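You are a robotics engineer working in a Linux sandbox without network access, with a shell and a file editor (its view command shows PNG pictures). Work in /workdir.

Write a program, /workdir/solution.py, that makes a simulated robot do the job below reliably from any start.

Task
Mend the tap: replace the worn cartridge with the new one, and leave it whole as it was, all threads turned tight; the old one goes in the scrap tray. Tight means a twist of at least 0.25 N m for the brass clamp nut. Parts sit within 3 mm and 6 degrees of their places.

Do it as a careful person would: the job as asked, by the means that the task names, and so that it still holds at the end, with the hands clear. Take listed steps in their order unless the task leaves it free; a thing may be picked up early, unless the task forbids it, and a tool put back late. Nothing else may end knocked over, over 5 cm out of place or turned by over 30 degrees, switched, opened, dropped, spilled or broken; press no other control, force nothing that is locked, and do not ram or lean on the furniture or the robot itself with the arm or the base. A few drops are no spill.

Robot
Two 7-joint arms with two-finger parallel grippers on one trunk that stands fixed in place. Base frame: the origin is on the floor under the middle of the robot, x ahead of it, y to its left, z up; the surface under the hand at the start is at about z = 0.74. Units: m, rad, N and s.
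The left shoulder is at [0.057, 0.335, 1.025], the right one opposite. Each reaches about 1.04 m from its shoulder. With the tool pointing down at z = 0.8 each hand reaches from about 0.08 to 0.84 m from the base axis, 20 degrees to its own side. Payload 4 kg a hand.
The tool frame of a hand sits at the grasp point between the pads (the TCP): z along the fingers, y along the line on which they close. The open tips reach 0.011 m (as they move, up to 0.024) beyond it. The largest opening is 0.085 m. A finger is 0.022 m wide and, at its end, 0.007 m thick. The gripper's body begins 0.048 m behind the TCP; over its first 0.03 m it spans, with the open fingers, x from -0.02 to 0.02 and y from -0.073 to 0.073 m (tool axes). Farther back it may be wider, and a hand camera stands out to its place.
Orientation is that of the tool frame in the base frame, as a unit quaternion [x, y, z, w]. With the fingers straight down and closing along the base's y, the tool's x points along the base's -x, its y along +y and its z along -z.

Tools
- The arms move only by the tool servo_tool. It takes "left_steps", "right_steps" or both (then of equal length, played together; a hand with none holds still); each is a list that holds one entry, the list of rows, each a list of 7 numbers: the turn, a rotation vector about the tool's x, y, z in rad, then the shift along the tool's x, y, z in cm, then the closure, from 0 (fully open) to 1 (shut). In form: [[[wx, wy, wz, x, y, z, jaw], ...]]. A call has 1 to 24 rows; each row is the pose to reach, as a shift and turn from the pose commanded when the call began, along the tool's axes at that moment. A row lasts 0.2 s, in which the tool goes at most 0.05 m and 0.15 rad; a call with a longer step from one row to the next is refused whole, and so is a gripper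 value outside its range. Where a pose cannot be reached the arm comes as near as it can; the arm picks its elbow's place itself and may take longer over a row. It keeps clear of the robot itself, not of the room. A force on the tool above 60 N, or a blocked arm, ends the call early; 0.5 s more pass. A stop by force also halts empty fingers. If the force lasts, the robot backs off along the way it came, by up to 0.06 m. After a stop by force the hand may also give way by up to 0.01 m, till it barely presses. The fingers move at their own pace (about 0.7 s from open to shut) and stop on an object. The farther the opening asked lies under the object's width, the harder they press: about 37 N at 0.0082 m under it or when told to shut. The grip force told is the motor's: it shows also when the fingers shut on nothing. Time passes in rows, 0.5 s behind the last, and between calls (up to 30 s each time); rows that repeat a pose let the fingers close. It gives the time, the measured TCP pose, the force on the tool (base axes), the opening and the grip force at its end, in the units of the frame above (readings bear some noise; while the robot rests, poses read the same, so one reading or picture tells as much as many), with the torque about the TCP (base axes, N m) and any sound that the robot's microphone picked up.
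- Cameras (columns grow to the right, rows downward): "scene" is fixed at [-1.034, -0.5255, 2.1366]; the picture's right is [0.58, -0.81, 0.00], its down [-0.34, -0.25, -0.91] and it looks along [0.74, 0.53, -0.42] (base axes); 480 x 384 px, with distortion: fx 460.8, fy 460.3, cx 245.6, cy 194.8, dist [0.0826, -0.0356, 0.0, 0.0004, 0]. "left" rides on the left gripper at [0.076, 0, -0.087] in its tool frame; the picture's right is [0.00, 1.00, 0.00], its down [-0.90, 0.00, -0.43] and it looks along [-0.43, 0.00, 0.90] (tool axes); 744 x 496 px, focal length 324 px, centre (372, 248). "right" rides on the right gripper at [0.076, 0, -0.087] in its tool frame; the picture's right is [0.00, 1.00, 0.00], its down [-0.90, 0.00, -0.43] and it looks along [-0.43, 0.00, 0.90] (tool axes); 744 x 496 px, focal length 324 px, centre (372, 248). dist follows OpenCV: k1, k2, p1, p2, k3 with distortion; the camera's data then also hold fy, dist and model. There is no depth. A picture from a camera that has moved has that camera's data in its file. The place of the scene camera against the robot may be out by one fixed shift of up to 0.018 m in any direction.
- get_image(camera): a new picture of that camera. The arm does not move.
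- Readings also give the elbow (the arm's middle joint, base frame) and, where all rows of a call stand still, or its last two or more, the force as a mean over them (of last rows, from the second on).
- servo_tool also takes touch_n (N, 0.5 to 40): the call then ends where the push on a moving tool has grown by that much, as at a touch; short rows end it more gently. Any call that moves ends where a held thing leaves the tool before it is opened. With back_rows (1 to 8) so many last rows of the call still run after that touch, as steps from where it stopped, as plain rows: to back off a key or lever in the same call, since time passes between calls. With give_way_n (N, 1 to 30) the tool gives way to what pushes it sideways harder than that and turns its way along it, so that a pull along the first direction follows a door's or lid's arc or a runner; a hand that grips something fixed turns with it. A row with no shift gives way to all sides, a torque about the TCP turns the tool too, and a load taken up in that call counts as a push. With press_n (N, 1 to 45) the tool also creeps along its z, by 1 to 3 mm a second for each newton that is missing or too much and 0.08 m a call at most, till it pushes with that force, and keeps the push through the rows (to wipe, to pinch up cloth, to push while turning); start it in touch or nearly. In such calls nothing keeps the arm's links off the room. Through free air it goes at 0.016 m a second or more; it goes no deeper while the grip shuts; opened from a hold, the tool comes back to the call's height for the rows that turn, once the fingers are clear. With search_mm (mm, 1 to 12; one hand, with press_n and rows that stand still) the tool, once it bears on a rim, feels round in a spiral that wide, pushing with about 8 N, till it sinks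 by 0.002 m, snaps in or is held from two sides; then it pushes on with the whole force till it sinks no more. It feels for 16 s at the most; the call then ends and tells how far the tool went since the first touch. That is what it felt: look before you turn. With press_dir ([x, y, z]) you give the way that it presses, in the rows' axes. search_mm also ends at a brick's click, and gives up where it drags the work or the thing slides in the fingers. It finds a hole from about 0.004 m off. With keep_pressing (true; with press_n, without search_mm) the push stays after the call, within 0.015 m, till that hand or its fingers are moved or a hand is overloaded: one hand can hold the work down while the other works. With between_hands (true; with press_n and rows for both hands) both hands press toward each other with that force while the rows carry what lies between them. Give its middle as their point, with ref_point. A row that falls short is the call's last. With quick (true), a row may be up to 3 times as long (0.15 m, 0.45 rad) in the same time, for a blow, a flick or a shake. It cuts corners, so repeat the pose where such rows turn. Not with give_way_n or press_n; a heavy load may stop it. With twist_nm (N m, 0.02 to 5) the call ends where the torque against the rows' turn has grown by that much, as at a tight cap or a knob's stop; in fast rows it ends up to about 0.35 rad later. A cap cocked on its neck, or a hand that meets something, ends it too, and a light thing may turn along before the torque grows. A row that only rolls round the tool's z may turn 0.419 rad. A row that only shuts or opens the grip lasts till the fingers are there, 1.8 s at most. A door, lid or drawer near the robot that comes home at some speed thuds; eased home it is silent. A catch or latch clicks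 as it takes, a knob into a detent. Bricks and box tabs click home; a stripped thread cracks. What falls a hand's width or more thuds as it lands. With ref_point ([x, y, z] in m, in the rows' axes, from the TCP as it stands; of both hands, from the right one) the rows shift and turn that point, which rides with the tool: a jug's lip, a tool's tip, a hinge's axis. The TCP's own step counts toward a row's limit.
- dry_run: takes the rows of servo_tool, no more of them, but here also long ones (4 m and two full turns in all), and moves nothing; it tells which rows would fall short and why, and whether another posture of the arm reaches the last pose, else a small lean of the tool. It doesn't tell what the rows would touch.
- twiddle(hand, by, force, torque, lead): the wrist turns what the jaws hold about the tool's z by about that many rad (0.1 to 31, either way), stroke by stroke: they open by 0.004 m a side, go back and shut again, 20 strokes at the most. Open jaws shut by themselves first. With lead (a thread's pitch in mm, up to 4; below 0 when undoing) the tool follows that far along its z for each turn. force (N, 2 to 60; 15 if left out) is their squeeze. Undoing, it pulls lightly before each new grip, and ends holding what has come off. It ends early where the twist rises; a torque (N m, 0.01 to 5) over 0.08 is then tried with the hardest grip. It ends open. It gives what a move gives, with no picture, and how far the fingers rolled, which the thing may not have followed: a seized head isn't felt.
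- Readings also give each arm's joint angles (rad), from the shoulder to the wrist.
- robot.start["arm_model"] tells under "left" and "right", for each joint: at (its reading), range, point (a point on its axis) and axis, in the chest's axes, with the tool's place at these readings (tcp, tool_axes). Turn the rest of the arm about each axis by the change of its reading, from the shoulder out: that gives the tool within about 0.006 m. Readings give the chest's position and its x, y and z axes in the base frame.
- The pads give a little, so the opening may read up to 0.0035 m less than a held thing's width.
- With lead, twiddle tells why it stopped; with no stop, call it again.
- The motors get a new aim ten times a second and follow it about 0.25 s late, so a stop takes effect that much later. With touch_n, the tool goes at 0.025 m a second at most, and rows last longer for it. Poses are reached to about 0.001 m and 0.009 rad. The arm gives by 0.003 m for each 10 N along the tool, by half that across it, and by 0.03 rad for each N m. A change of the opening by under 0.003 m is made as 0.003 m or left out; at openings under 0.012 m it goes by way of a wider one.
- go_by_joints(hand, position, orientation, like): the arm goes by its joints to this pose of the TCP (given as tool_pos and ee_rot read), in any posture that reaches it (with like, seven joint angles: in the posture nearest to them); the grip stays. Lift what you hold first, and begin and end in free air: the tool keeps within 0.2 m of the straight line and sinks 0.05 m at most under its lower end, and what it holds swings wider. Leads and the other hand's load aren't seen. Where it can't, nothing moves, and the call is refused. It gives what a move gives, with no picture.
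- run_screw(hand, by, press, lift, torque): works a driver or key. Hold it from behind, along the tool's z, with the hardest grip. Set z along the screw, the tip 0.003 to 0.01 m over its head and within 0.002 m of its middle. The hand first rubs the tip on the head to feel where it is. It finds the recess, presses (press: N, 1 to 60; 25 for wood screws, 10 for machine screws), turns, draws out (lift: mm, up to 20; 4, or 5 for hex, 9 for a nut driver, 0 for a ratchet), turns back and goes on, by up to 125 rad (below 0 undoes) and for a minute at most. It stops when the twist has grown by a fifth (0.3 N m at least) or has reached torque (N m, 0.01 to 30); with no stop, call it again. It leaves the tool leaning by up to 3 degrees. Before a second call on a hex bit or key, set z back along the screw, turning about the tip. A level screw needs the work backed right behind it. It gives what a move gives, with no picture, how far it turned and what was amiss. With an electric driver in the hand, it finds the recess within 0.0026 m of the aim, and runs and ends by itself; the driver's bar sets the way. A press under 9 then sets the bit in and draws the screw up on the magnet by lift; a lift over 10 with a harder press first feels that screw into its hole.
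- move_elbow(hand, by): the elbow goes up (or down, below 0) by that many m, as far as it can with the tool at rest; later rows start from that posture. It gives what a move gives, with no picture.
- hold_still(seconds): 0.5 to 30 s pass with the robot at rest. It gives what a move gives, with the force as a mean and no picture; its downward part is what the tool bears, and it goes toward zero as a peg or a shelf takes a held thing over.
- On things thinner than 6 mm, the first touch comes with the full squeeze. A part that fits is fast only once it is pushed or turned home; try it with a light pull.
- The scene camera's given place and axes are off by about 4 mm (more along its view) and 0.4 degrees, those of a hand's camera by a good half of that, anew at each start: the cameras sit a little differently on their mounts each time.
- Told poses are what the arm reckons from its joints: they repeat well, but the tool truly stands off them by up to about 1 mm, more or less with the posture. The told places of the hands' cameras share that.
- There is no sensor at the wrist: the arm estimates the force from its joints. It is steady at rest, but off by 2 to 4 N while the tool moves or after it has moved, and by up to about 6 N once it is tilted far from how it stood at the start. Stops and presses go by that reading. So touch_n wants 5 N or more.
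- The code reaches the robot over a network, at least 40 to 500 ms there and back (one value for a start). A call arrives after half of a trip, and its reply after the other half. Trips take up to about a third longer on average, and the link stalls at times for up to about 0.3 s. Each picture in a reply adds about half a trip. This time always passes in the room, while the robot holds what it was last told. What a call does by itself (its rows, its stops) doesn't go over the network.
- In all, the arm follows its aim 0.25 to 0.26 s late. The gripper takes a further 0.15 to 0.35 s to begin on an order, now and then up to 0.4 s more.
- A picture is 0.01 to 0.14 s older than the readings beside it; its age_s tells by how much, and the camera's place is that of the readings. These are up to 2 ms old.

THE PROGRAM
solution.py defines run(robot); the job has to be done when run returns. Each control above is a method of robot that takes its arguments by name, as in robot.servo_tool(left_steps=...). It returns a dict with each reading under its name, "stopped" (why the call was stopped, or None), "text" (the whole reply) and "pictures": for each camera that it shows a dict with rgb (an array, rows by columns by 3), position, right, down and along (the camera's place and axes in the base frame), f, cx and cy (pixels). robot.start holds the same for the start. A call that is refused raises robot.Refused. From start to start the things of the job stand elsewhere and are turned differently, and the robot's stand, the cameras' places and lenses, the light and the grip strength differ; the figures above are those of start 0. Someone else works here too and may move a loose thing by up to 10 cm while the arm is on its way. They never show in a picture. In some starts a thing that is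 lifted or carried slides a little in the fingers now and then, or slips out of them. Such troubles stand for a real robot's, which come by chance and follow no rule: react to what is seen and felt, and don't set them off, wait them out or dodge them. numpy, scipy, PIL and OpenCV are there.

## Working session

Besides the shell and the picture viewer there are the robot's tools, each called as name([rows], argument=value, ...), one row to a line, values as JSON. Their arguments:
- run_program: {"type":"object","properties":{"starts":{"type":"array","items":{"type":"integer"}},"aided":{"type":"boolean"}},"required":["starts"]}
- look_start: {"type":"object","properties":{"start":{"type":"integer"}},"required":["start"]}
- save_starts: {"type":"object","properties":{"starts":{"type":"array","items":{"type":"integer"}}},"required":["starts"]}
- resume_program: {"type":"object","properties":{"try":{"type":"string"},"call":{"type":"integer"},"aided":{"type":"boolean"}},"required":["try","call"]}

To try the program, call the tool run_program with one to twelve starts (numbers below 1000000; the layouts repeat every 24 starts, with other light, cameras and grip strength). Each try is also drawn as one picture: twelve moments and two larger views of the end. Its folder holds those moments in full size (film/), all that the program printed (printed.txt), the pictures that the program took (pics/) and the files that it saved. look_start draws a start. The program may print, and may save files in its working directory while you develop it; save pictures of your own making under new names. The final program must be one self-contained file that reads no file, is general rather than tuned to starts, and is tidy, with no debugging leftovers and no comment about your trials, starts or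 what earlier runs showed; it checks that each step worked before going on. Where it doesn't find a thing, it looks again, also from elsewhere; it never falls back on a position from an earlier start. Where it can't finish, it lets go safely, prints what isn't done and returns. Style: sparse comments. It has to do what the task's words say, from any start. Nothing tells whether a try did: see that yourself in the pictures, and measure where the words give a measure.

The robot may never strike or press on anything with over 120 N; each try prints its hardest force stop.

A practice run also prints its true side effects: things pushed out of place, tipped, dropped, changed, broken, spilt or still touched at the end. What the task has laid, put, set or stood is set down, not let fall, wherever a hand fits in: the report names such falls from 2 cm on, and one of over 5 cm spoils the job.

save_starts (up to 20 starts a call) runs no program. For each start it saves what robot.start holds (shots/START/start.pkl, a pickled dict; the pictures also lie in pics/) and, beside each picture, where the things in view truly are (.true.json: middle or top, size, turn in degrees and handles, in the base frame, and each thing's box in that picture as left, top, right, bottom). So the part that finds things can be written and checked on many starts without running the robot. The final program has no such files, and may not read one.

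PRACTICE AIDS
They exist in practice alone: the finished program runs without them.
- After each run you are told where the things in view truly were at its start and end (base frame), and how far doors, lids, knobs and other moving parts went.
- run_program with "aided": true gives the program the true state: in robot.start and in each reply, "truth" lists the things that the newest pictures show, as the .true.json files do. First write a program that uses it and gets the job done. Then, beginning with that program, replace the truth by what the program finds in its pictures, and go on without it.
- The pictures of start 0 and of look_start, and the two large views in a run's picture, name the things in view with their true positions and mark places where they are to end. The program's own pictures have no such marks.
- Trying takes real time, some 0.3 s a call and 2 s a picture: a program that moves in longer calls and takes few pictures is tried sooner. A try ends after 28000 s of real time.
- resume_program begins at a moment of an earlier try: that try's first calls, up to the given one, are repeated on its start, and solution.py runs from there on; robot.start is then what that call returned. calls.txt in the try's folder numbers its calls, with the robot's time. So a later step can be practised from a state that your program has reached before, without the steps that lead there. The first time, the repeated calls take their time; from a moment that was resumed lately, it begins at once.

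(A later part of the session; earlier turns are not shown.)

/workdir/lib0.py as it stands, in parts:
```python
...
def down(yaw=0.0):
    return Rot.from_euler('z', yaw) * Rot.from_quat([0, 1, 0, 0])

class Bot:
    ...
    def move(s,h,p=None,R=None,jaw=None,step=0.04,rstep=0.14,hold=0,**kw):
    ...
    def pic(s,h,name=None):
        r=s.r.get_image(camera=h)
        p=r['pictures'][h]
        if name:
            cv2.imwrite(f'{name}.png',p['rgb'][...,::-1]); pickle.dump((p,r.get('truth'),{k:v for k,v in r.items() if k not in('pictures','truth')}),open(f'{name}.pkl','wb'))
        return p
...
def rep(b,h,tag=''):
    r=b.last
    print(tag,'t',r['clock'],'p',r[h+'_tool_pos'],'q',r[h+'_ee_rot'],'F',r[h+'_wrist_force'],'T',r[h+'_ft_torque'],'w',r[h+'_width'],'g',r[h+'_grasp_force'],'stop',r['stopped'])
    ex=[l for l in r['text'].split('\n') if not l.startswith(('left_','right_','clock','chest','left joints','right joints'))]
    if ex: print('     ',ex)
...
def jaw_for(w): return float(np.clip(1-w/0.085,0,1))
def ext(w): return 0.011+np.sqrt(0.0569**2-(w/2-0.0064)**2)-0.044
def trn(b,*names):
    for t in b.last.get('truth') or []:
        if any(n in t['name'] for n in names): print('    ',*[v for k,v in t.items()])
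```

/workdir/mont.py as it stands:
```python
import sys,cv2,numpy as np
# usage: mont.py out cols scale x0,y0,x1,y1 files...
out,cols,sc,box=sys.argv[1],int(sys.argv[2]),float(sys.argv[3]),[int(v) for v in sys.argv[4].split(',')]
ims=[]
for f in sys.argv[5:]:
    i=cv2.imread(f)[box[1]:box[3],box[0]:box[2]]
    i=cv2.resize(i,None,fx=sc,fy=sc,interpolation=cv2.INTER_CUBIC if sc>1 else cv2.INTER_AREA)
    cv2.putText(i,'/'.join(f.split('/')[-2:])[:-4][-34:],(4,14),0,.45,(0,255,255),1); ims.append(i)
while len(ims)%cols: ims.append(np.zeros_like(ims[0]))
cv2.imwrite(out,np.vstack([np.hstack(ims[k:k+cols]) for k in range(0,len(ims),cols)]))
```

resume_program(try="runs/008_start1", call=61, aided=true)

```text
start 1: the program ran to its end; ended at 521 s after 23 calls; force stops 0; side effects: none; picture: runs/009_start1/film.png
truly, at the start (base frame, m): new cartridge middle [0.434, 0.189, 0.777], turned 77.0 degrees; chrome shroud middle [0.645, 0.2, 0.87], turned -90.0 degrees; tap lever middle [0.606, 0.2, 0.908], turned -90.0 degrees; hot and cold button middle [0.645, 0.2, 0.92], turned -90.0 degrees; scrap tray top [0.518, -0.04, 0.744], turned -171.0 degrees; scrap tray middle [0.518, -0.04, 0.754], turned -171.0 degrees
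truly, at the end (base frame, m): new cartridge middle [0.434, 0.189, 0.777], turned 77.0 degrees; brass clamp nut middle [0.645, 0.2, 0.875], turned 88.0 degrees; chrome shroud middle [0.402, 0.3, 0.76], turned -90.0 degrees; tap lever middle [0.462, 0.4, 0.758], turned -90.0 degrees; worn cartridge middle [0.645, 0.2, 0.87], turned -90.0 degrees; scrap tray top [0.518, -0.04, 0.744], turned -171.0 degrees; tap leaflet middle [0.834, 0.407, 0.873], turned -78.0 degrees; scrap tray middle [0.518, -0.04, 0.754], turned -171.0 degrees
 -3.543', 'strokes: 6', 'stopped: it turns too hard, or the strokes slip, at about 0.93 N m']
     brass clamp nut [0.645, 0.2, 0.875] [0.048, 0.048, 0.029] 84.0 0 [0.86, 0.889]
tw t 414.8 p [0.6447, 0.2004, 0.8937] q [0.877, 0.481, 0.012, 0.0] F [-0.6, -1.2, -0.6] T [0.31, -0.13, 0.03] w 0.072 g 0.2 stop None
      ['fingers rolled: -6.615', 'strokes: 9']
     brass clamp nut [0.645, 0.2, 0.875] [0.048, 0.048, 0.029] 88.0 0 [0.86, 0.889]
tw t 501.5 p [0.6437, 0.2002, 0.8971] q [0.813, 0.582, 0.013, 0.01] F [1.0, -1.0, 0.2] T [0.22, 0.42, 0.06] w 0.0712 g 0.1 stop None
      ['fingers rolled: -6.528', 'strokes: 10']
     brass clamp nut [0.645, 0.2, 0.875] [0.048, 0.048, 0.029] 88.0 0 [0.86, 0.889]
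 t 503.4 p [0.6441, 0.2002, 0.9073] q [0.813, 0.582, 0.013, 0.01] F [-0.4, -0.6, -0.8] T [0.22, -0.01, 0.11] w 0.0403 g 0.1 stop None
 t 504.4 p [0.6443, 0.2006, 0.9771] q [0.813, 0.583, 0.013, 0.01] F [0.9, -1.0, 0.4] T [0.36, 0.23, -0.05] w 0.0403 g 0.0 stop None
 t 509.9 p [0.5001, 0.3007, 0.7779] q [0.002, 1.0, 0.001, -0.002] F [0.4, -0.4, 0.5] T [0.05, -0.08, 0.0] w 0.0403 g 0.0 stop None
set t 512.7 p [0.5, 0.3004, 0.7618] q [0.002, 1.0, 0.001, -0.001] F [0.1, -0.3, 2.8] T [0.19, -0.02, 0.05] w 0.0403 g 0.1 stop stopped in row 10 (left hand): the force on the tool changed by as much as was asked; the commanded pose now lies on the row's line, as far along as the tool got
      ["stopped in row 10 (left hand): the force on the tool changed by as much as was asked; the commanded pose now lies on the row's line, as far along as the tool got"]
     brass clamp nut [0.645, 0.2, 0.875] [0.048, 0.048, 0.029] 88.0 0 [0.86, 0.889]
open t 514.5 p [0.5, 0.3004, 0.7618] q [0.002, 1.0, 0.001, -0.001] F [0.2, -0.3, 2.2] T [0.19, -0.02, 0.05] w 0.0656 g 0.2 stop None
     brass clamp nut [0.645, 0.2, 0.875] [0.048, 0.048, 0.029] 88.0 0 [0.86, 0.889]
     new cartridge [0.434, 0.189, 0.777] [0.035, 0.035, 0.073] 77.0 0 [0.74, 0.813]
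     brass clamp nut [0.645, 0.2, 0.875] [0.048, 0.048, 0.029] 88.0 0 [0.86, 0.889]
     chrome shroud [0.402, 0.3, 0.76] [0.054, 0.054, 0.04] -90.0 0 [0.74, 0.78]
     tap lever [0.462, 0.4, 0.758] [0.044, 0.123, 0.035] -90.0 0 [0.74, 0.775]
     worn cartridge [0.645, 0.2, 0.87] [0.035, 0.035, 0.073] -90.0 0 [0.834, 0.907]
     scrap tray [0.518, -0.04, 0.744] [0.124, 0.094] -171.0
     tap leaflet [0.834, 0.407, 0.873] [0.42, 0.193, 0.265] -78.0 0 [0.74, 1.005]
     scrap tray [0.518, -0.04, 0.754] [0.13, 0.1, 0.028] -171.0 0 [0.74, 0.768]
```

```bash
cd /workdir; python3 mont.py v/a.png 4 1.4 220,130,524,440 runs/009_start1/a?.png
```

```text
(no output)
```

View /workdir/v/a.png

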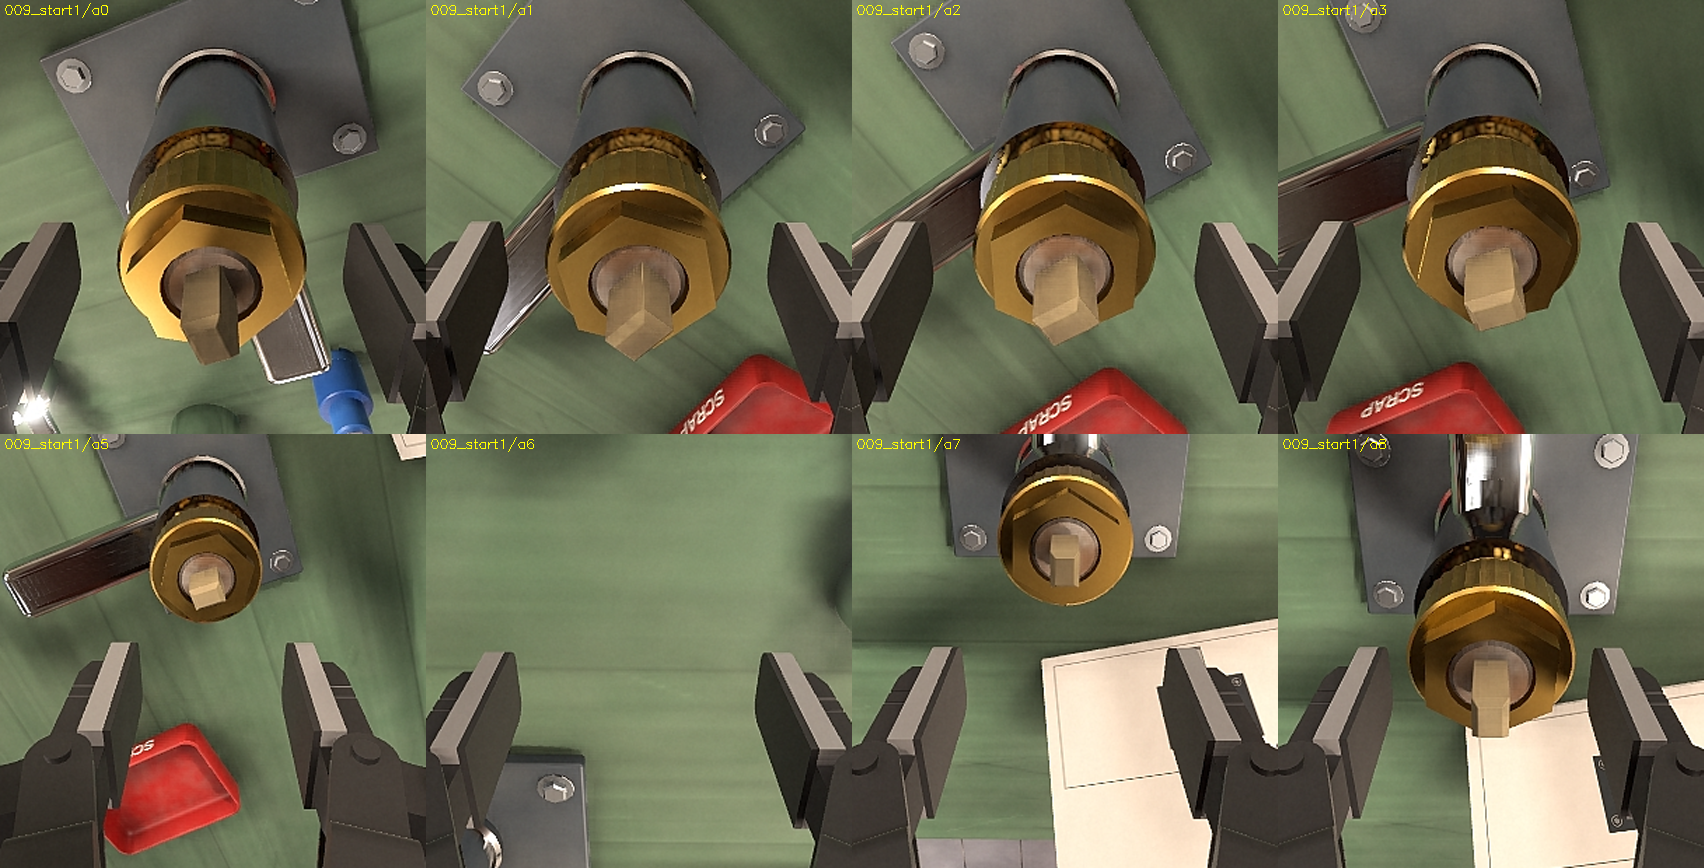

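```bash
cd /workdir; head -6 runs/009_start1/printed.txt | cut -c1-220; cat lib0.py > solution.py; cat >> solution.py <<'EOF'
def run(robot):
    b=Bot(robot); h='left'
    T=np.array([0.645,0.2,0])
    print(b.last['left_joint angles'])
    b.last=robot.hold_still(seconds=0.5); print(b.last['text'].split('right_tool')[0])
    b.move(h,T+[0,0,0.93],down(0),jaw=jaw_for(0.065))
    b.move(h,T+[0,0,0.93],down(-2.5),rstep=0.4);b.move(h,T+[0,0,0.93],down(-4.5),rstep=0.4); rep(b,h); print(b.last['left_joint angles'])
    z=0.884
    for s in range(2):
        b.move(h,T+[0,0,z],down(-4.5)); 
        b.move(h,jaw=jaw_for(0.03)); rep(b,h,'grip'); b.pic(h,f'a{s}'); trn(b,'nut')
        for k in range(1,10):
            z+=0.002*0.5/6.283+(0.0003 if s else 0)
            b.move(h,T+[0,0,z],down(-4.5+0.5*k),rstep=0.25); rep(b,h,f'{s} {k}'); trn(b,'nut')
        if s==0:
            b.move(h,jaw=jaw_for(0.06))
            b.move(h,None,down(-2.25),rstep=0.4);b.move(h,None,down(-4.5),rstep=0.4)
    b.pic(h,'a2')
    for k in range(5):
        z+=0.002
        b.move(h,T+[0,0,z]); rep(b,h,'pull'); trn(b,'nut')
    b.pic(h,'a3')
EOF
```

```text
tw t 286.5 p [0.645, 0.2, 0.889] q [0.983, -0.183, 0.006, -0.006] F [0.0, 0.6, 0.2] T [0.11, -0.02, 0.16] w 0.0723 g 0.0 stop None
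      ['fingers rolled: -4.939', 'strokes: 7']
     brass clamp nut [0.645, 0.2, 0.875] [0.048, 0.048, 0.029] 88.0 0 [0.86, 0.889]
tw t 336.3 p [0.6455, 0.2011, 0.8909] q [0.931, 0.365, 0.009, -0.001] F [0.3, 0.2, 1.3] T [0.27, 0.18, 0.05] w 0.0715 g 0.1 stop it turns too hard, or the strokes slip, at about 0.93 N m
      ['fingers rolled: -3.543', 'strokes: 6', 'stopped: it turns too hard, or the strokes slip, at about 0.93 N m']
     brass clamp nut [0.645, 0.2, 0.875] [0.048, 0.048, 0.029] 84.0 0 [0.86, 0.889]
```

resume_program(try="runs/008_start1", call=59, aided=true)

```text
start 1: the program ran to its end; ended at 177 s after 38 calls; force stops 0; side effects: tp nut is still touched; picture: runs/010_start1/film.png
truly, at the start (base frame, m): new cartridge middle [0.434, 0.189, 0.777], turned 77.0 degrees; chrome shroud middle [0.645, 0.2, 0.87], turned -90.0 degrees; tap lever middle [0.606, 0.2, 0.908], turned -90.0 degrees; hot and cold button middle [0.645, 0.2, 0.92], turned -90.0 degrees; scrap tray top [0.518, -0.04, 0.744], turned -171.0 degrees; scrap tray middle [0.518, -0.04, 0.754], turned -171.0 degrees
truly, at the end (base frame, m): new cartridge middle [0.434, 0.189, 0.777], turned 77.0 degrees; brass clamp nut middle [0.645, 0.2, 0.875], turned -138.0 degrees; chrome shroud middle [0.402, 0.3, 0.76], turned -90.0 degrees; tap lever middle [0.462, 0.4, 0.758], turned -90.0 degrees; worn cartridge middle [0.645, 0.2, 0.87], turned -90.0 degrees; scrap tray top [0.518, -0.04, 0.744], turned -171.0 degrees; tap leaflet middle [0.834, 0.407, 0.873], turned -78.0 degrees; scrap tray middle [0.518, -0.04, 0.754], turned -171.0 degrees
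ss clamp nut [0.645, 0.2, 0.874] [0.048, 0.048, 0.029] 51.0 0 [0.859, 0.888]
1 4 t 167.6 p [0.6448, 0.1998, 0.8864] q [0.949, 0.317, -0.003, 0.003] F [-0.1, 2.1, -2.6] T [-0.42, 0.08, -0.08] w 0.0483 g 38.6 stop None
     brass clamp nut [0.645, 0.2, 0.874] [0.048, 0.048, 0.029] 79.0 0 [0.86, 0.889]
1 5 t 168.7 p [0.6448, 0.1999, 0.8864] q [0.84, 0.542, -0.003, 0.004] F [0.4, 0.7, -6.6] T [-0.21, 0.04, -0.1] w 0.0483 g 38.8 stop None
     brass clamp nut [0.645, 0.2, 0.874] [0.048, 0.048, 0.029] 108.0 0 [0.86, 0.889]
1 6 t 169.7 p [0.6449, 0.2, 0.8864] q [0.679, 0.734, -0.001, 0.003] F [-1.3, -0.2, -8.4] T [0.01, -0.37, 0.16] w 0.0483 g 39.0 stop None
     brass clamp nut [0.645, 0.2, 0.874] [0.048, 0.048, 0.029] 136.0 0 [0.86, 0.889]
1 7 t 170.8 p [0.6448, 0.2001, 0.8867] q [0.48, 0.878, 0.0, 0.0] F [0.3, 1.2, -9.8] T [0.22, -0.12, 0.2] w 0.0483 g 39.0 stop None
     brass clamp nut [0.645, 0.2, 0.874] [0.048, 0.048, 0.029] 165.0 0 [0.86, 0.889]
1 8 t 172.0 p [0.6449, 0.2005, 0.8869] q [0.245, 0.969, 0.0, -0.001] F [1.4, 1.5, -10.9] T [0.02, 0.05, 0.23] w 0.0483 g 39.2 stop None
     brass clamp nut [0.645, 0.2, 0.875] [0.048, 0.048, 0.029] -167.0 0 [0.86, 0.889]
1 9 t 173.0 p [0.6451, 0.2009, 0.887] q [-0.004, 1.0, 0.0, 0.0] F [1.5, 1.7, -11.0] T [0.19, 0.17, 0.17] w 0.0483 g 38.7 stop None
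     brass clamp nut [0.645, 0.2, 0.875] [0.048, 0.048, 0.029] -138.0 0 [0.86, 0.889]
pull t 174.0 p [0.6452, 0.2009, 0.887] q [-0.004, 1.0, 0.0, 0.0] F [1.0, 2.5, -14.0] T [0.15, 0.13, 0.15] w 0.0483 g 38.6 stop None
     brass clamp nut [0.645, 0.2, 0.875] [0.048, 0.048, 0.029] -138.0 0 [0.86, 0.889]
pull t 174.8 p [0.6451, 0.2009, 0.887] q [-0.004, 1.0, 0.0, 0.0] F [3.4, 1.3, -17.2] T [0.13, 0.12, 0.18] w 0.0483 g 38.6 stop None
     brass clamp nut [0.645, 0.2, 0.875] [0.048, 0.048, 0.029] -138.0 0 [0.86, 0.889]
pull t 175.6 p [0.6452, 0.2009, 0.887] q [-0.004, 1.0, 0.0, 0.0] F [4.1, 1.2, -20.3] T [0.13, 0.07, 0.19] w 0.0483 g 39.2 stop None
     brass clamp nut [0.645, 0.2, 0.875] [0.048, 0.048, 0.029] -138.0 0 [0.86, 0.889]
pull t 176.4 p [0.6452, 0.2009, 0.8871] q [-0.004, 1.0, 0.0, -0.001] F [4.8, 1.2, -23.4] T [0.12, 0.04, 0.18] w 0.0483 g 38.7 stop None
     brass clamp nut [0.645, 0.2, 0.875] [0.048, 0.048, 0.029] -138.0 0 [0.86, 0.889]
pull t 177.2 p [0.6452, 0.2009, 0.8871] q [-0.004, 1.0, 0.001, -0.002] F [5.9, 1.0, -26.3] T [0.16, 0.05, 0.22] w 0.0483 g 38.9 stop None
     brass clamp nut [0.645, 0.2, 0.875] [0.048, 0.048, 0.029] -138.0 0 [0.86, 0.889]
```

```bash
cd /workdir; cut -c1-200 runs/010_start1/printed.txt | head -50
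```

```text
[0.583, 0.897, 0.77, 1.178, -0.579, 1.265, -2.55]
clock: 133.5
left_tool_pos: [0.6448, 0.2004, 0.8831]
left_ee_rot: [0.222, 0.975, 0.014, 0.007]
left_wrist_force: [0.7, -0.8, -0.7]
left_mean force: [0.75, -0.76, -0.7]
left_ft_torque: [0.25, 0.22, 0.16]
left_width: 0.0715
left_grasp_force: 0.0
left_joint angles: [0.583, 0.897, 0.77, 1.178, -0.579, 1.265, -2.55]
left_elbow: [0.3409, 0.153, 1.284]

 t 140.3 p [0.6446, 0.2002, 0.9302] q [0.777, -0.629, -0.002, 0.003] F [0.3, -0.1, 0.0] T [0.27, 0.04, -0.01] w 0.0656 g 0.1 stop None
[-0.225, 1.166, -1.461, 1.025, 1.162, 1.693, 0.56]
grip t 142.7 p [0.6456, 0.2001, 0.8844] q [0.778, -0.628, -0.001, 0.001] F [2.3, 1.2, -0.8] T [0.13, -0.31, 0.0] w 0.048 g 38.9 stop None
     brass clamp nut [0.645, 0.2, 0.873] [0.048, 0.048, 0.029] 66.0 0 [0.858, 0.887]
0 1 t 143.9 p [0.6453, 0.2001, 0.8843] q [0.91, -0.415, 0.0, 0.003] F [-0.1, -0.8, 0.1] T [0.35, -0.27, 0.12] w 0.0477 g 39.4 stop None
     brass clamp nut [0.645, 0.2, 0.873] [0.048, 0.048, 0.029] 95.0 0 [0.858, 0.887]
0 2 t 145.2 p [0.6452, 0.2, 0.8844] q [0.984, -0.177, -0.002, 0.003] F [1.2, -0.5, 0.1] T [0.18, 0.14, 0.21] w 0.0477 g 38.8 stop None
     brass clamp nut [0.645, 0.2, 0.873] [0.048, 0.048, 0.029] 123.0 0 [0.858, 0.887]
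0 3 t 147.0 p [0.6449, 0.2, 0.8844] q [0.997, 0.073, -0.002, 0.003] F [-0.4, -0.7, 0.3] T [0.15, -0.04, 0.12] w 0.0477 g 39.0 stop None
     brass clamp nut [0.645, 0.2, 0.873] [0.048, 0.048, 0.029] 152.0 0 [0.858, 0.887]
0 4 t 148.2 p [0.6448, 0.1999, 0.8843] q [0.949, 0.317, -0.002, 0.003] F [-0.7, 0.8, -3.4] T [-0.2, -0.07, 0.19] w 0.0477 g 38.2 stop None
     brass clamp nut [0.645, 0.2, 0.873] [0.048, 0.048, 0.029] -179.0 0 [0.858, 0.888]
0 5 t 149.2 p [0.6448, 0.1999, 0.8843] q [0.841, 0.542, -0.002, 0.004] F [-1.3, 1.0, -4.8] T [-0.12, -0.2, -0.04] w 0.0477 g 38.9 stop None
     brass clamp nut [0.645, 0.2, 0.873] [0.048, 0.048, 0.029] -151.0 0 [0.859, 0.888]
0 6 t 150.2 p [0.6448, 0.2, 0.8843] q [0.681, 0.733, -0.001, 0.003] F [-0.9, 0.2, -4.4] T [0.03, -0.03, 0.12] w 0.0477 g 38.9 stop None
     brass clamp nut [0.645, 0.2, 0.873] [0.048, 0.048, 0.029] -122.0 0 [0.859, 0.888]
0 7 t 151.3 p [0.6449, 0.2001, 0.8845] q [0.477, 0.879, 0.0, 0.001] F [-2.9, -1.4, -4.2] T [0.79, -0.6, 0.07] w 0.0477 g 38.6 stop None
     brass clamp nut [0.645, 0.2, 0.873] [0.048, 0.048, 0.029] -93.0 0 [0.859, 0.888]
0 8 t 152.3 p [0.645, 0.2004, 0.8846] q [0.245, 0.969, 0.0, 0.0] F [-1.2, 1.3, -6.2] T [0.22, -0.26, 0.33] w 0.0477 g 38.8 stop None
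     brass clamp nut [0.645, 0.2, 0.874] [0.048, 0.048, 0.029] -64.0 0 [0.859, 0.888]
0 9 t 153.3 p [0.6449, 0.2009, 0.8849] q [-0.001, 1.0, 0.0, -0.001] F [-1.2, 3.2, -7.0] T [0.17, 0.1, 0.11] w 0.0477 g 38.7 stop None
     brass clamp nut [0.645, 0.2, 0.874] [0.048, 0.048, 0.029] -36.0 0 [0.859, 0.888]
grip t 163.0 p [0.6456, 0.2002, 0.8863] q [0.778, -0.628, -0.001, 0.001] F [1.1, 0.3, 0.0] T [0.04, -0.15, 0.05] w 0.0483 g 38.7 stop None
     brass clamp nut [0.645, 0.2, 0.874] [0.048, 0.048, 0.029] -36.0 0 [0.859, 0.888]
1 1 t 164.2 p [0.6451, 0.2003, 0.8863] q [0.91, -0.415, 0.0, 0.003] F [1.1, 0.8, 0.1] T [0.2, 0.12, -0.02] w 0.0483 g 38.6 stop None
     brass clamp nut [0.645, 0.2, 0.874] [0.048, 0.048, 0.029] -7.0 0 [0.859, 0.888]
1 2 t 165.4 p [0.6449, 0.2001, 0.8863] q [0.984, -0.178, -0.002, 0.002] F [0.3, 0.0, -2.4] T [0.22, 0.07, 0.01] w 0.0483 g 39.0 stop None
     brass clamp nut [0.645, 0.2, 0.874] [0.048, 0.048, 0.029] 22.0 0 [0.859, 0.888]
1 3 t 166.4 p [0.6447, 0.2, 0.8863] q [0.997, 0.073, -0.003, 0.003] F [0.9, -0.3, -2.1] T [0.03, 0.08, 0.09] w 0.0483 g 38.8 stop None
     brass clamp nut [0.645, 0.2, 0.874] [0.048, 0.048, 0.029] 51.0 0 [0.859, 0.888]
1 4 t 167.6 p [0.6448, 0.1998, 0.8864] q [0.949, 0.317, -0.003, 0.003] F [-0.1, 2.1, -2.6] T [-0.42, 0.08, -0.08] w 0.0483 g 38.6 stop None
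     brass clamp nut [0.645, 0.2, 0.874] [0.048, 0.048, 0.029] 79.0 0 [0.86, 0.889]
1 5 t 168.7 p [0.6448, 0.1999, 0.8864] q [0.84, 0.542, -0.003, 0.004] F [0.4, 0.7, -6.6] T [-0.21, 0.04, -0.1] w 0.0483 g 38.8 stop None
     brass clamp nut [0.645, 0.2, 0.874] [0.048, 0.048, 0.029] 108.0 0 [0.86, 0.889]
1 6 t 169.7 p [0.6449, 0.2, 0.8864] q [0.679, 0.734, -0.001, 0.003] F [-1.3, -0.2, -8.4] T [0.01, -0.37, 0.16] w 0.0483 g 39.0 stop None
     brass clamp nut [0.645, 0.2, 0.874] [0.048, 0.048, 0.029] 136.0 0 [0.86, 0.889]
1 7 t 170.8 p [0.6448, 0.2001, 0.8867] q [0.48, 0.878, 0.0, 0.0] F [0.3, 1.2, -9.8] T [0.22, -0.12, 0.2] w 0.0483 g 39.0 stop None
     brass clamp nut [0.645, 0.2, 0.874] [0.048, 0.048, 0.029] 165.0 0 [0.86, 0.889]
```

```bash
cd /workdir; cat lib0.py > solution.py; cat >> solution.py <<'EOF'
def short(b,h,tag=''):
    r=b.last
    n=[t for t in r.get('truth') or [] if 'nut' in t['name']]
    print(tag,r[h+'_tool_pos'],'F',r[h+'_wrist_force'],'T',r[h+'_ft_torque'],'w',r[h+'_width'],r['stopped'] or '',r.get('heard',''),n and (n[0]['centre'][2],n[0]['foot_top_z'],n[0]['yaw'],n[0]['tilt']))
def run(robot):
    b=Bot(robot); h='left'
    T=np.array([0.645,0.2,0])
    b.cmd[h]=(T+[0,0,0.884+18*0.002*0.5/6.283+9*.0003+0.01],down(0))
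    z=0.887
    b.jaw[h]=jaw_for(0.03)
    b.move(h,T+[0,0,z],step=0.003)
    for s in range(2):
        b.move(h,jaw=jaw_for(0.06))
        b.move(h,None,down(-2.25),rstep=0.4);b.move(h,None,down(-4.5),rstep=0.4)
        b.move(h,T+[0,0,z],down(-4.5)); 
        b.move(h,jaw=jaw_for(0.03)); short(b,h,'grip'); b.pic(h,f'a{s}')
        z+=0.002
        for k in range(1,10):
            z+=0.0015*0.5/6.283
            b.move(h,T+[0,0,z],down(-4.5+0.5*k),rstep=0.25); short(b,h,f'{s} {k}')
        for k in range(3):
            b.move(h,T+[0,0,z+0.002*(k+1)]); short(b,h,'pull')
        if b.last['left_tool_pos'][2]>z+0.004: break
        z-=0.002
        b.move(h,T+[0,0,z])
    b.pic(h,'a3')
EOF
```

```text
(no output)
```

resume_program(try="runs/010_start1", call=97, aided=true)

```text
start 1: the program ran to its end; ended at 201 s after 20 calls; force stops 0; side effects: tp nut is still touched; picture: runs/011_start1/film.png
truly, at the start (base frame, m): new cartridge middle [0.434, 0.189, 0.777], turned 77.0 degrees; chrome shroud middle [0.645, 0.2, 0.87], turned -90.0 degrees; tap lever middle [0.606, 0.2, 0.908], turned -90.0 degrees; hot and cold button middle [0.645, 0.2, 0.92], turned -90.0 degrees; scrap tray top [0.518, -0.04, 0.744], turned -171.0 degrees; scrap tray middle [0.518, -0.04, 0.754], turned -171.0 degrees
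truly, at the end (base frame, m): new cartridge middle [0.434, 0.189, 0.777], turned 77.0 degrees; brass clamp nut middle [0.645, 0.199, 0.883], turned 121.0 degrees; chrome shroud middle [0.402, 0.3, 0.76], turned -90.0 degrees; tap lever middle [0.462, 0.4, 0.758], turned -90.0 degrees; worn cartridge middle [0.645, 0.2, 0.87], turned -90.0 degrees; scrap tray top [0.518, -0.04, 0.744], turned -171.0 degrees; tap leaflet middle [0.834, 0.407, 0.873], turned -78.0 degrees; scrap tray middle [0.518, -0.04, 0.754], turned -171.0 degrees
grip [0.6452, 0.2004, 0.8885] F [2.6, 0.5, 1.0] T [-0.01, 0.03, 0.18] w 0.048   (0.875, [0.86, 0.889], -138.0, 0)
0 1 [0.6449, 0.2003, 0.8885] F [2.3, -0.2, -2.1] T [0.11, 0.19, -0.06] w 0.048   (0.875, [0.86, 0.889], -109.0, 0)
0 2 [0.6452, 0.1997, 0.8911] F [-0.5, 0.0, -0.7] T [0.13, -0.04, 0.09] w 0.048   (0.878, [0.863, 0.892], -80.0, 0)
0 3 [0.6445, 0.2003, 0.8906] F [0.1, -0.6, -1.5] T [0.15, 0.14, 0.0] w 0.048   (0.877, [0.863, 0.892], -52.0, 0)
0 4 [0.6449, 0.1998, 0.8897] F [-0.2, 0.6, -1.0] T [-0.05, 0.01, 0.18] w 0.048   (0.877, [0.861, 0.892], -22.0, 1)
0 5 [0.6444, 0.2001, 0.8902] F [0.5, -1.5, 0.7] T [0.22, 0.28, 0.05] w 0.048   (0.877, [0.862, 0.892], 6.0, 1)
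0 6 [0.6447, 0.2003, 0.891] F [-0.3, 0.5, -0.2] T [0.01, -0.19, 0.01] w 0.048   (0.878, [0.863, 0.893], 35.0, 1)
0 7 [0.6449, 0.2006, 0.8898] F [2.4, 1.1, -1.0] T [0.12, 0.13, -0.11] w 0.048   (0.877, [0.862, 0.892], 64.0, 1)
0 8 [0.6444, 0.1998, 0.8909] F [0.3, 0.4, -1.1] T [0.09, 0.09, -0.01] w 0.0477   (0.878, [0.863, 0.893], 93.0, 0)
0 9 [0.6448, 0.2001, 0.8903] F [-0.7, -0.4, -0.5] T [0.11, -0.03, 0.13] w 0.0477   (0.877, [0.863, 0.892], 121.0, 0)
pull [0.6447, 0.1996, 0.8925] F [-0.3, -0.8, -1.4] T [0.29, 0.07, 0.13] w 0.0477   (0.88, [0.865, 0.894], 121.0, 0)
pull [0.6447, 0.1999, 0.8946] F [1.0, -0.5, -1.2] T [0.21, 0.23, 0.11] w 0.0477   (0.882, [0.867, 0.896], 121.0, 0)
pull [0.6451, 0.1997, 0.8965] F [0.5, 0.0, -2.2] T [0.15, 0.13, 0.1] w 0.0477   (0.884, [0.869, 0.898], 121.0, 0)
```

```bash
cd /workdir; cut -c1-200 runs/011_start1/printed.txt | head -16
```

```text
grip [0.6452, 0.2004, 0.8885] F [2.6, 0.5, 1.0] T [-0.01, 0.03, 0.18] w 0.048   (0.875, [0.86, 0.889], -138.0, 0)
0 1 [0.6449, 0.2003, 0.8885] F [2.3, -0.2, -2.1] T [0.11, 0.19, -0.06] w 0.048   (0.875, [0.86, 0.889], -109.0, 0)
0 2 [0.6452, 0.1997, 0.8911] F [-0.5, 0.0, -0.7] T [0.13, -0.04, 0.09] w 0.048   (0.878, [0.863, 0.892], -80.0, 0)
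0 3 [0.6445, 0.2003, 0.8906] F [0.1, -0.6, -1.5] T [0.15, 0.14, 0.0] w 0.048   (0.877, [0.863, 0.892], -52.0, 0)
0 4 [0.6449, 0.1998, 0.8897] F [-0.2, 0.6, -1.0] T [-0.05, 0.01, 0.18] w 0.048   (0.877, [0.861, 0.892], -22.0, 1)
0 5 [0.6444, 0.2001, 0.8902] F [0.5, -1.5, 0.7] T [0.22, 0.28, 0.05] w 0.048   (0.877, [0.862, 0.892], 6.0, 1)
0 6 [0.6447, 0.2003, 0.891] F [-0.3, 0.5, -0.2] T [0.01, -0.19, 0.01] w 0.048   (0.878, [0.863, 0.893], 35.0, 1)
0 7 [0.6449, 0.2006, 0.8898] F [2.4, 1.1, -1.0] T [0.12, 0.13, -0.11] w 0.048   (0.877, [0.862, 0.892], 64.0, 1)
0 8 [0.6444, 0.1998, 0.8909] F [0.3, 0.4, -1.1] T [0.09, 0.09, -0.01] w 0.0477   (0.878, [0.863, 0.893], 93.0, 0)
0 9 [0.6448, 0.2001, 0.8903] F [-0.7, -0.4, -0.5] T [0.11, -0.03, 0.13] w 0.0477   (0.877, [0.863, 0.892], 121.0, 0)
pull [0.6447, 0.1996, 0.8925] F [-0.3, -0.8, -1.4] T [0.29, 0.07, 0.13] w 0.0477   (0.88, [0.865, 0.894], 121.0, 0)
pull [0.6447, 0.1999, 0.8946] F [1.0, -0.5, -1.2] T [0.21, 0.23, 0.11] w 0.0477   (0.882, [0.867, 0.896], 121.0, 0)
pull [0.6451, 0.1997, 0.8965] F [0.5, 0.0, -2.2] T [0.15, 0.13, 0.1] w 0.0477   (0.884, [0.869, 0.898], 121.0, 0)
```

```bash
cd /workdir; cat >> lib0.py <<'EOF'
def short(b,h,tag='',name='nut'):
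    r=b.last
    n=[t for t in r.get('truth') or [] if name in t['name']]
    ex=[l for l in r['text'].split('\n') if not l.startswith(('left_','right_','clock','chest','left joints','right joints','stopped in'))]
    print(tag,r[h+'_tool_pos'],'F',r[h+'_wrist_force'],'T',r[h+'_ft_torque'],'w',r[h+'_width'],(r['stopped'] or '')[:70],ex or '',n and (n[0]['centre'],n[0]['foot_top_z'],n[0]['yaw'],n[0]['tilt']))
EOF
cat lib0.py > solution.py; cat >> solution.py <<'EOF'
def run(robot):
    b=Bot(robot); h='left'
    T=np.array([0.645,0.2,0])
    b.jaw[h]=jaw_for(0.03)
    b.move(h,T+[0,0,0.91],step=0.003);short(b,h)
    b.move(h,T+[0,0,0.97]);short(b,h); b.pic(h,'a5')
    P=np.array([0.50,0.30,0]);R=down(0)
    b.move(h,P+[0,0,0.97],R)
    b.move(h,P+[0,0,0.778],R); short(b,h)
    b.move(h,P+[0,0,0.76],R,step=0.002,touch_n=5); short(b,h,'set')
    b.move(h,jaw=jaw_for(0.065),hold=2); short(b,h,'open')
    b.move(h,P+[0,0,0.82],R); b.pic(h,'a6'); trn(b,'nut')
    b.move(h,P+[0,0,1.0],R)
    b.move(h,T+[0,0,1.0],R,jaw=jaw_for(0.055))
    b.move(h,T+[0.02,0,0.95],R);b.pic(h,'a7'); 
    b.move(h,T+[0,0,0.905],R);b.pic(h,'a8');trn(b,'')
EOF
```

```text
(no output)
```

resume_program(try="runs/011_start1", call=117, aided=true)

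```text
start 1: the program ran to its end; ended at 219 s after 15 calls; force stops 0; side effects: none; picture: runs/012_start1/film.png
truly, at the start (base frame, m): new cartridge middle [0.434, 0.189, 0.777], turned 77.0 degrees; chrome shroud middle [0.645, 0.2, 0.87], turned -90.0 degrees; tap lever middle [0.606, 0.2, 0.908], turned -90.0 degrees; hot and cold button middle [0.645, 0.2, 0.92], turned -90.0 degrees; scrap tray top [0.518, -0.04, 0.744], turned -171.0 degrees; scrap tray middle [0.518, -0.04, 0.754], turned -171.0 degrees
truly, at the end (base frame, m): new cartridge middle [0.434, 0.189, 0.777], turned 77.0 degrees; red thrust ring middle [0.645, 0.2, 0.872], turned -90.0 degrees; brass clamp nut middle [0.501, 0.3, 0.754], turned 121.0 degrees; chrome shroud middle [0.402, 0.3, 0.76], turned -90.0 degrees; tap lever middle [0.462, 0.4, 0.758], turned -90.0 degrees; worn cartridge middle [0.645, 0.2, 0.87], turned -90.0 degrees; scrap tray top [0.518, -0.04, 0.744], turned -171.0 degrees; tap leaflet middle [0.834, 0.407, 0.873], turned -78.0 degrees; scrap tray middle [0.518, -0.04, 0.754], turned -171.0 degrees
 [0.6443, 0.2002, 0.9097] F [1.1, 0.4, -2.5] T [0.05, 0.25, 0.11] w 0.0477   ([0.644, 0.199, 0.897], [0.882, 0.911], 121.0, 0)
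 [0.645, 0.2005, 0.9699] F [0.0, 1.8, -1.3] T [-0.22, 0.08, 0.08] w 0.0477   ([0.645, 0.2, 0.957], [0.942, 0.972], 121.0, 0)
 [0.4996, 0.3008, 0.7784] F [-0.8, -1.3, -0.6] T [0.43, 0.02, 0.03] w 0.0477   ([0.501, 0.3, 0.765], [0.751, 0.78], 121.0, 0)
set [0.4997, 0.3006, 0.7679] F [-0.3, -0.5, 0.8] T [0.23, 0.2, 0.01] w 0.0477 stopped in row 9 (left hand): the force on the tool changed by as much  ([0.501, 0.3, 0.755], [0.74, 0.769], 121.0, 0)
open [0.4998, 0.3006, 0.7679] F [0.2, -0.5, 0.5] T [0.22, 0.22, 0.0] w 0.0648   ([0.501, 0.3, 0.754], [0.74, 0.769], 121.0, 0)
     brass clamp nut [0.501, 0.3, 0.754] [0.048, 0.048, 0.029] 121.0 0 [0.74, 0.769]
     new cartridge [0.434, 0.189, 0.777] [0.035, 0.035, 0.073] 77.0 0 [0.74, 0.813]
     red thrust ring [0.645, 0.2, 0.872] [0.035, 0.035, 0.005] -90.0 0 [0.87, 0.875]
     brass clamp nut [0.501, 0.3, 0.754] [0.048, 0.048, 0.029] 121.0 0 [0.74, 0.769]
     chrome shroud [0.402, 0.3, 0.76] [0.054, 0.054, 0.04] -90.0 0 [0.74, 0.78]
     tap lever [0.462, 0.4, 0.758] [0.044, 0.123, 0.035] -90.0 0 [0.74, 0.775]
     worn cartridge [0.645, 0.2, 0.87] [0.035, 0.035, 0.073] -90.0 0 [0.834, 0.907]
     scrap tray [0.518, -0.04, 0.744] [0.124, 0.094] -171.0
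     tap leaflet [0.834, 0.407, 0.873] [0.42, 0.193, 0.265] -78.0 0 [0.74, 1.005]
     scrap tray [0.518, -0.04, 0.754] [0.13, 0.1, 0.028] -171.0 0 [0.74, 0.768]
```

```bash
cd /workdir; python3 mont.py v/a.png 2 2.5 240,130,504,400 runs/012_start1/a?.png
```

```text
(no output)
```

View /workdir/v/a.png

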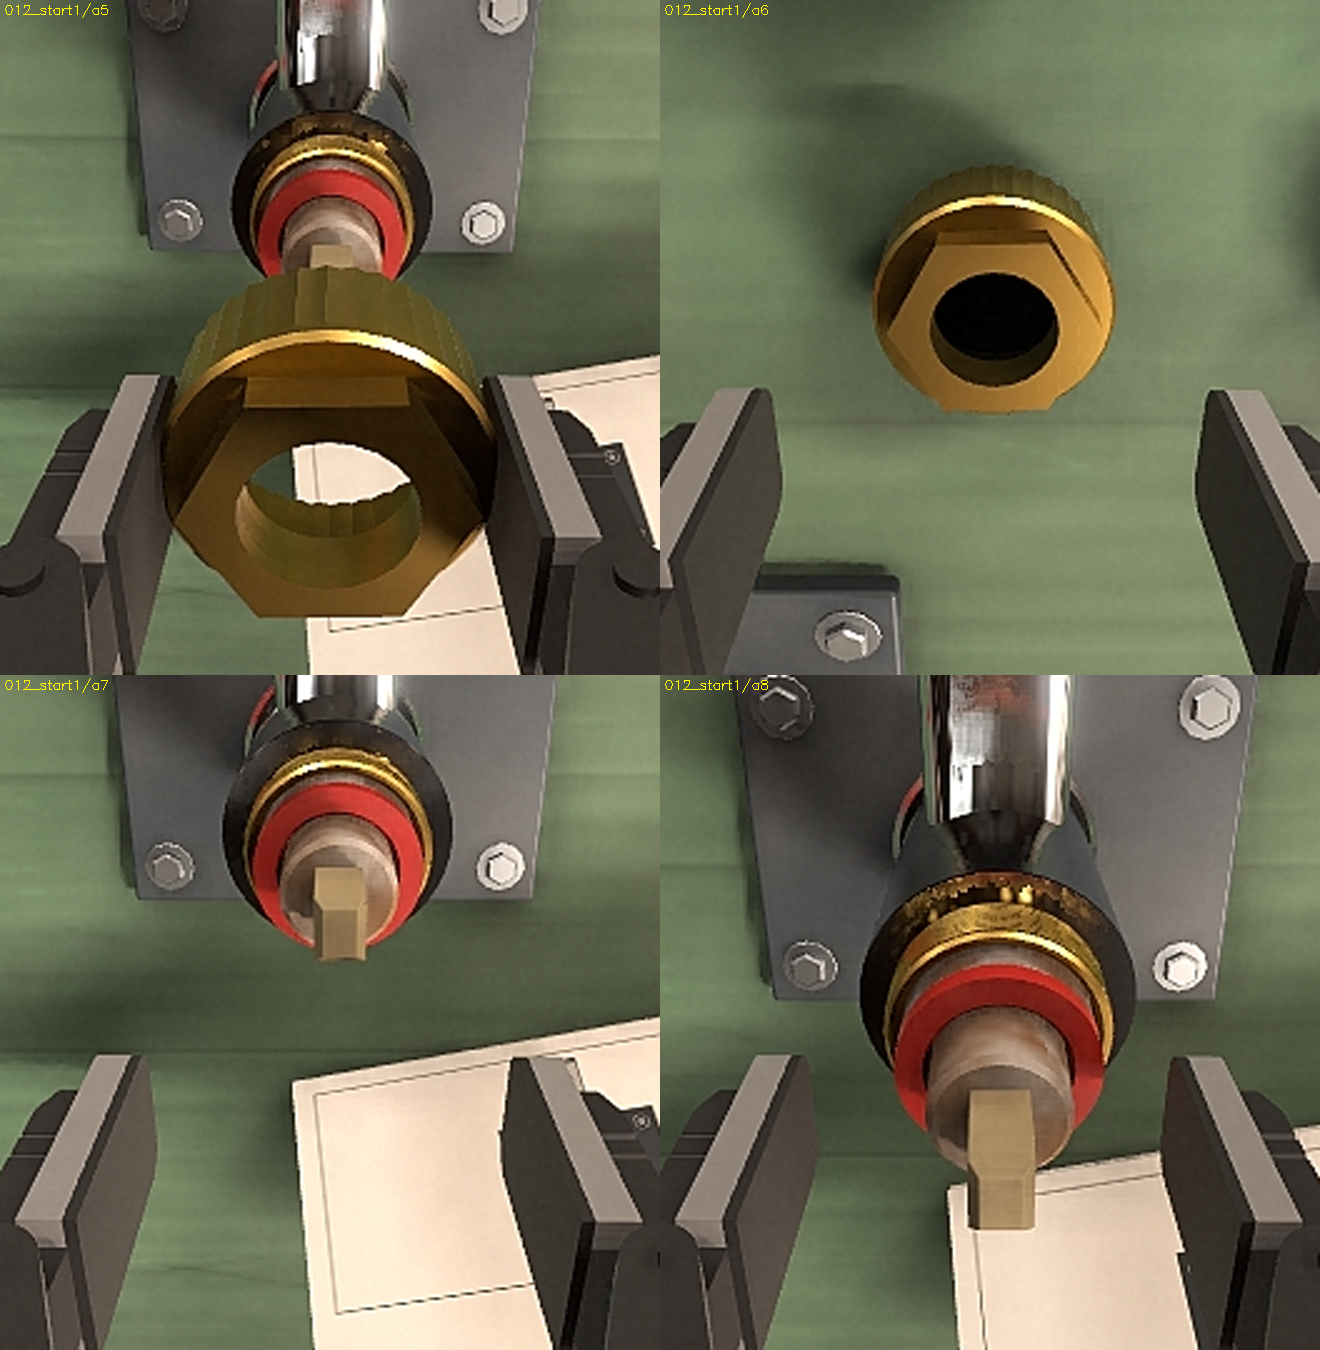

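```bash
cd /workdir; cat lib0.py > solution.py; cat >> solution.py <<'EOF'
def run(robot):
    b=Bot(robot); h='left'
    T=np.array([0.645,0.2,0]); R=down(0)
    b.cmd[h]=(T+[0,0,0.905],R)
    b.move(h,T+[0,0,0.905],R,jaw=jaw_for(0.028)); short(b,h,'','ring')
    b.move(h,T+[0,0,0.893],R,step=0.001,touch_n=5); short(b,h,'touch ring','ring')
    z=b.last['left_tool_pos'][2]
    b.move(h,T+[0,0,0.905],R); b.move(h,jaw=jaw_for(0.045))
    b.move(h,T+[0,0,0.8715+ext(.035)],R,step=0.003,hold=1);short(b,h,'at','ring'); b.pic(h,'a0')
    b.move(h,jaw=jaw_for(0.0325)); short(b,h,'grip','ring'); b.pic(h,'a1')
    p=b.cmd[h][0].copy()
    for k in range(1,4):
        b.move(h,p+[0,0,0.002*k]); short(b,h,'pull','ring')
    b.move(h,T+[0,0,0.96],step=0.01); short(b,h,'up','ring');b.pic(h,'a2')
    P=np.array([0.40,0.40,0])+[-0.06,-0.02,0]
    b.move(h,P+[0,0,0.96],R)
    b.move(h,P+[0,0,0.772],R); short(b,h,'','ring')
    b.move(h,P+[0,0,0.76],R,step=0.002,touch_n=5); short(b,h,'set','ring')
    b.move(h,jaw=jaw_for(0.05),hold=2); short(b,h,'open','ring')
    b.move(h,P+[0,0,0.81],R); b.pic(h,'a3')
    b.move(h,P+[0,0,0.97],R)
    b.move(h,T+[0,0,0.97],R,jaw=jaw_for(0.04))
    b.move(h,T+[0,0,0.876+ext(.023)],R,step=0.01);short(b,h,'at','worn');b.pic(h,'a4')
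    b.move(h,jaw=jaw_for(0.012)); short(b,h,'grip','worn')
    p=b.cmd[h][0].copy()
    for k in range(1,9):
        b.move(h,p+[0,0,0.0025*k]); short(b,h,'pull','worn')
    b.move(h,p+[0,0,0.06],step=0.005); short(b,h,'pull','worn'); b.pic(h,'a5')
EOF
```

```text
(no output)
```

resume_program(try="runs/012_start1", call=132, aided=true)

```text
start 1: the program ran to its end; ended at 259 s after 34 calls; force stops 0; side effects: tp worn is still touched; picture: runs/013_start1/film.png
truly, at the start (base frame, m): new cartridge middle [0.434, 0.189, 0.777], turned 77.0 degrees; chrome shroud middle [0.645, 0.2, 0.87], turned -90.0 degrees; tap lever middle [0.606, 0.2, 0.908], turned -90.0 degrees; hot and cold button middle [0.645, 0.2, 0.92], turned -90.0 degrees; scrap tray top [0.518, -0.04, 0.744], turned -171.0 degrees; scrap tray middle [0.518, -0.04, 0.754], turned -171.0 degrees
truly, at the end (base frame, m): new cartridge middle [0.434, 0.189, 0.777], turned 77.0 degrees; red thrust ring middle [0.645, 0.198, 0.933], turned -90.0 degrees; brass clamp nut middle [0.501, 0.3, 0.754], turned 121.0 degrees; chrome shroud middle [0.402, 0.3, 0.76], turned -90.0 degrees; tap lever middle [0.462, 0.4, 0.758], turned -90.0 degrees; worn cartridge middle [0.645, 0.199, 0.931], turned -90.0 degrees; scrap tray top [0.518, -0.04, 0.744], turned -171.0 degrees; tap leaflet middle [0.834, 0.407, 0.873], turned -78.0 degrees; scrap tray middle [0.518, -0.04, 0.754], turned -171.0 degrees
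-90.0, 0)
grip [0.6451, 0.2001, 0.8969] F [0.1, -0.2, 2.4] T [0.22, 0.3, 0.14] w 0.0328   ([0.645, 0.199, 0.872], [0.87, 0.875], -90.0, 0)
pull [0.6451, 0.2001, 0.897] F [0.5, -0.1, 1.0] T [0.2, 0.31, 0.13] w 0.0328   ([0.645, 0.199, 0.872], [0.87, 0.875], -90.0, 0)
pull [0.6449, 0.2, 0.898] F [0.5, 0.1, -1.6] T [0.11, 0.29, 0.12] w 0.0328   ([0.645, 0.199, 0.872], [0.87, 0.875], -90.0, 0)
pull [0.6451, 0.2002, 0.9003] F [0.7, 0.7, -0.9] T [0.05, 0.32, 0.11] w 0.0328   ([0.645, 0.199, 0.872], [0.87, 0.875], -90.0, 0)
up [0.6452, 0.2001, 0.9602] F [0.4, -0.1, -1.9] T [0.27, 0.24, 0.09] w 0.0328   ([0.645, 0.199, 0.872], [0.87, 0.875], -90.0, 0)
 [0.3404, 0.3811, 0.7729] F [0.8, 0.1, 0.9] T [0.06, 0.14, 0.07] w 0.0328   ([0.645, 0.199, 0.872], [0.87, 0.875], -90.0, 0)
set [0.3408, 0.3808, 0.7627] F [0.9, -0.5, 0.8] T [0.2, 0.14, 0.03] w 0.0328 stopped in row 7 (left hand): the force on the tool changed by as much  ([0.645, 0.199, 0.872], [0.87, 0.875], -90.0, 0)
open [0.3399, 0.3803, 0.7619] F [0.3, -0.6, -0.4] T [0.21, 0.12, 0.05] w 0.0496   ([0.645, 0.199, 0.872], [0.87, 0.875], -90.0, 0)
at [0.6445, 0.1994, 0.899] F [0.8, 0.4, -0.2] T [0.1, 0.14, 0.06] w 0.0397   []
grip [0.6445, 0.2005, 0.8995] F [0.7, 3.4, 0.6] T [0.05, 0.14, 0.0] w 0.0227   ([0.645, 0.2, 0.871], [0.834, 0.907], -90.0, 0)
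pull [0.6445, 0.2005, 0.8995] F [1.6, 2.0, -4.5] T [0.07, 0.08, 0.03] w 0.0227   ([0.645, 0.2, 0.871], [0.834, 0.907], -90.0, 0)
pull [0.6443, 0.2004, 0.9011] F [1.2, -0.6, -8.8] T [0.23, 0.23, -0.03] w 0.0227   ([0.645, 0.199, 0.872], [0.836, 0.909], -90.0, 0)
pull [0.6442, 0.2004, 0.9042] F [1.4, 0.0, -9.3] T [0.07, 0.31, -0.05] w 0.0227   ([0.645, 0.199, 0.875], [0.839, 0.912], -90.0, 0)
pull [0.6442, 0.2004, 0.9072] F [1.1, 0.8, -10.5] T [-0.07, 0.13, -0.03] w 0.0227   ([0.645, 0.199, 0.878], [0.842, 0.915], -90.0, 0)
pull [0.6444, 0.2005, 0.9118] F [1.0, 0.3, -9.3] T [-0.11, 0.27, -0.03] w 0.0227   ([0.645, 0.2, 0.883], [0.846, 0.919], -90.0, 0)
pull [0.6444, 0.2003, 0.914] F [0.2, 0.4, -9.4] T [-0.16, 0.12, -0.08] w 0.0227   ([0.645, 0.2, 0.885], [0.849, 0.922], -90.0, 0)
pull [0.6448, 0.2004, 0.9187] F [-0.6, -1.1, -5.3] T [0.05, -0.07, -0.02] w 0.0227   ([0.645, 0.2, 0.89], [0.853, 0.926], -90.0, 0)
pull [0.6442, 0.1999, 0.9203] F [0.0, 0.0, -5.7] T [0.1, -0.02, -0.03] w 0.0227   ([0.645, 0.199, 0.892], [0.855, 0.928], -90.0, 0)
pull [0.6442, 0.1998, 0.9593] F [-0.2, -1.3, -1.3] T [0.33, -0.11, 0.02] w 0.0227   ([0.645, 0.199, 0.931], [0.894, 0.967], -90.0, 0)
```

```bash
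cd /workdir; python3 mont.py v/a.png 3 2 240,160,504,420 runs/013_start1/a?.png; head -5 runs/013_start1/printed.txt
```

```text
 [0.6442, 0.1993, 0.9045] F [0.0, -1.2, -0.4] T [0.29, 0.16, -0.09] w 0.0275   ([0.645, 0.2, 0.872], [0.87, 0.875], -90.0, 0)
touch ring [0.6441, 0.1988, 0.8975] F [-0.7, -0.9, 1.9] T [0.25, 0.13, -0.02] w 0.028 stopped in row 11 (left hand): the force on the tool changed by as muc  ([0.645, 0.2, 0.872], [0.87, 0.875], -90.0, 0)
at [0.6449, 0.1997, 0.8947] F [0.0, -0.6, 0.4] T [0.16, 0.17, 0.14] w 0.0448   ([0.645, 0.2, 0.872], [0.87, 0.875], -90.0, 0)
grip [0.6451, 0.2001, 0.8969] F [0.1, -0.2, 2.4] T [0.22, 0.3, 0.14] w 0.0328   ([0.645, 0.199, 0.872], [0.87, 0.875], -90.0, 0)
pull [0.6451, 0.2001, 0.897] F [0.5, -0.1, 1.0] T [0.2, 0.31, 0.13] w 0.0328   ([0.645, 0.199, 0.872], [0.87, 0.875], -90.0, 0)
```

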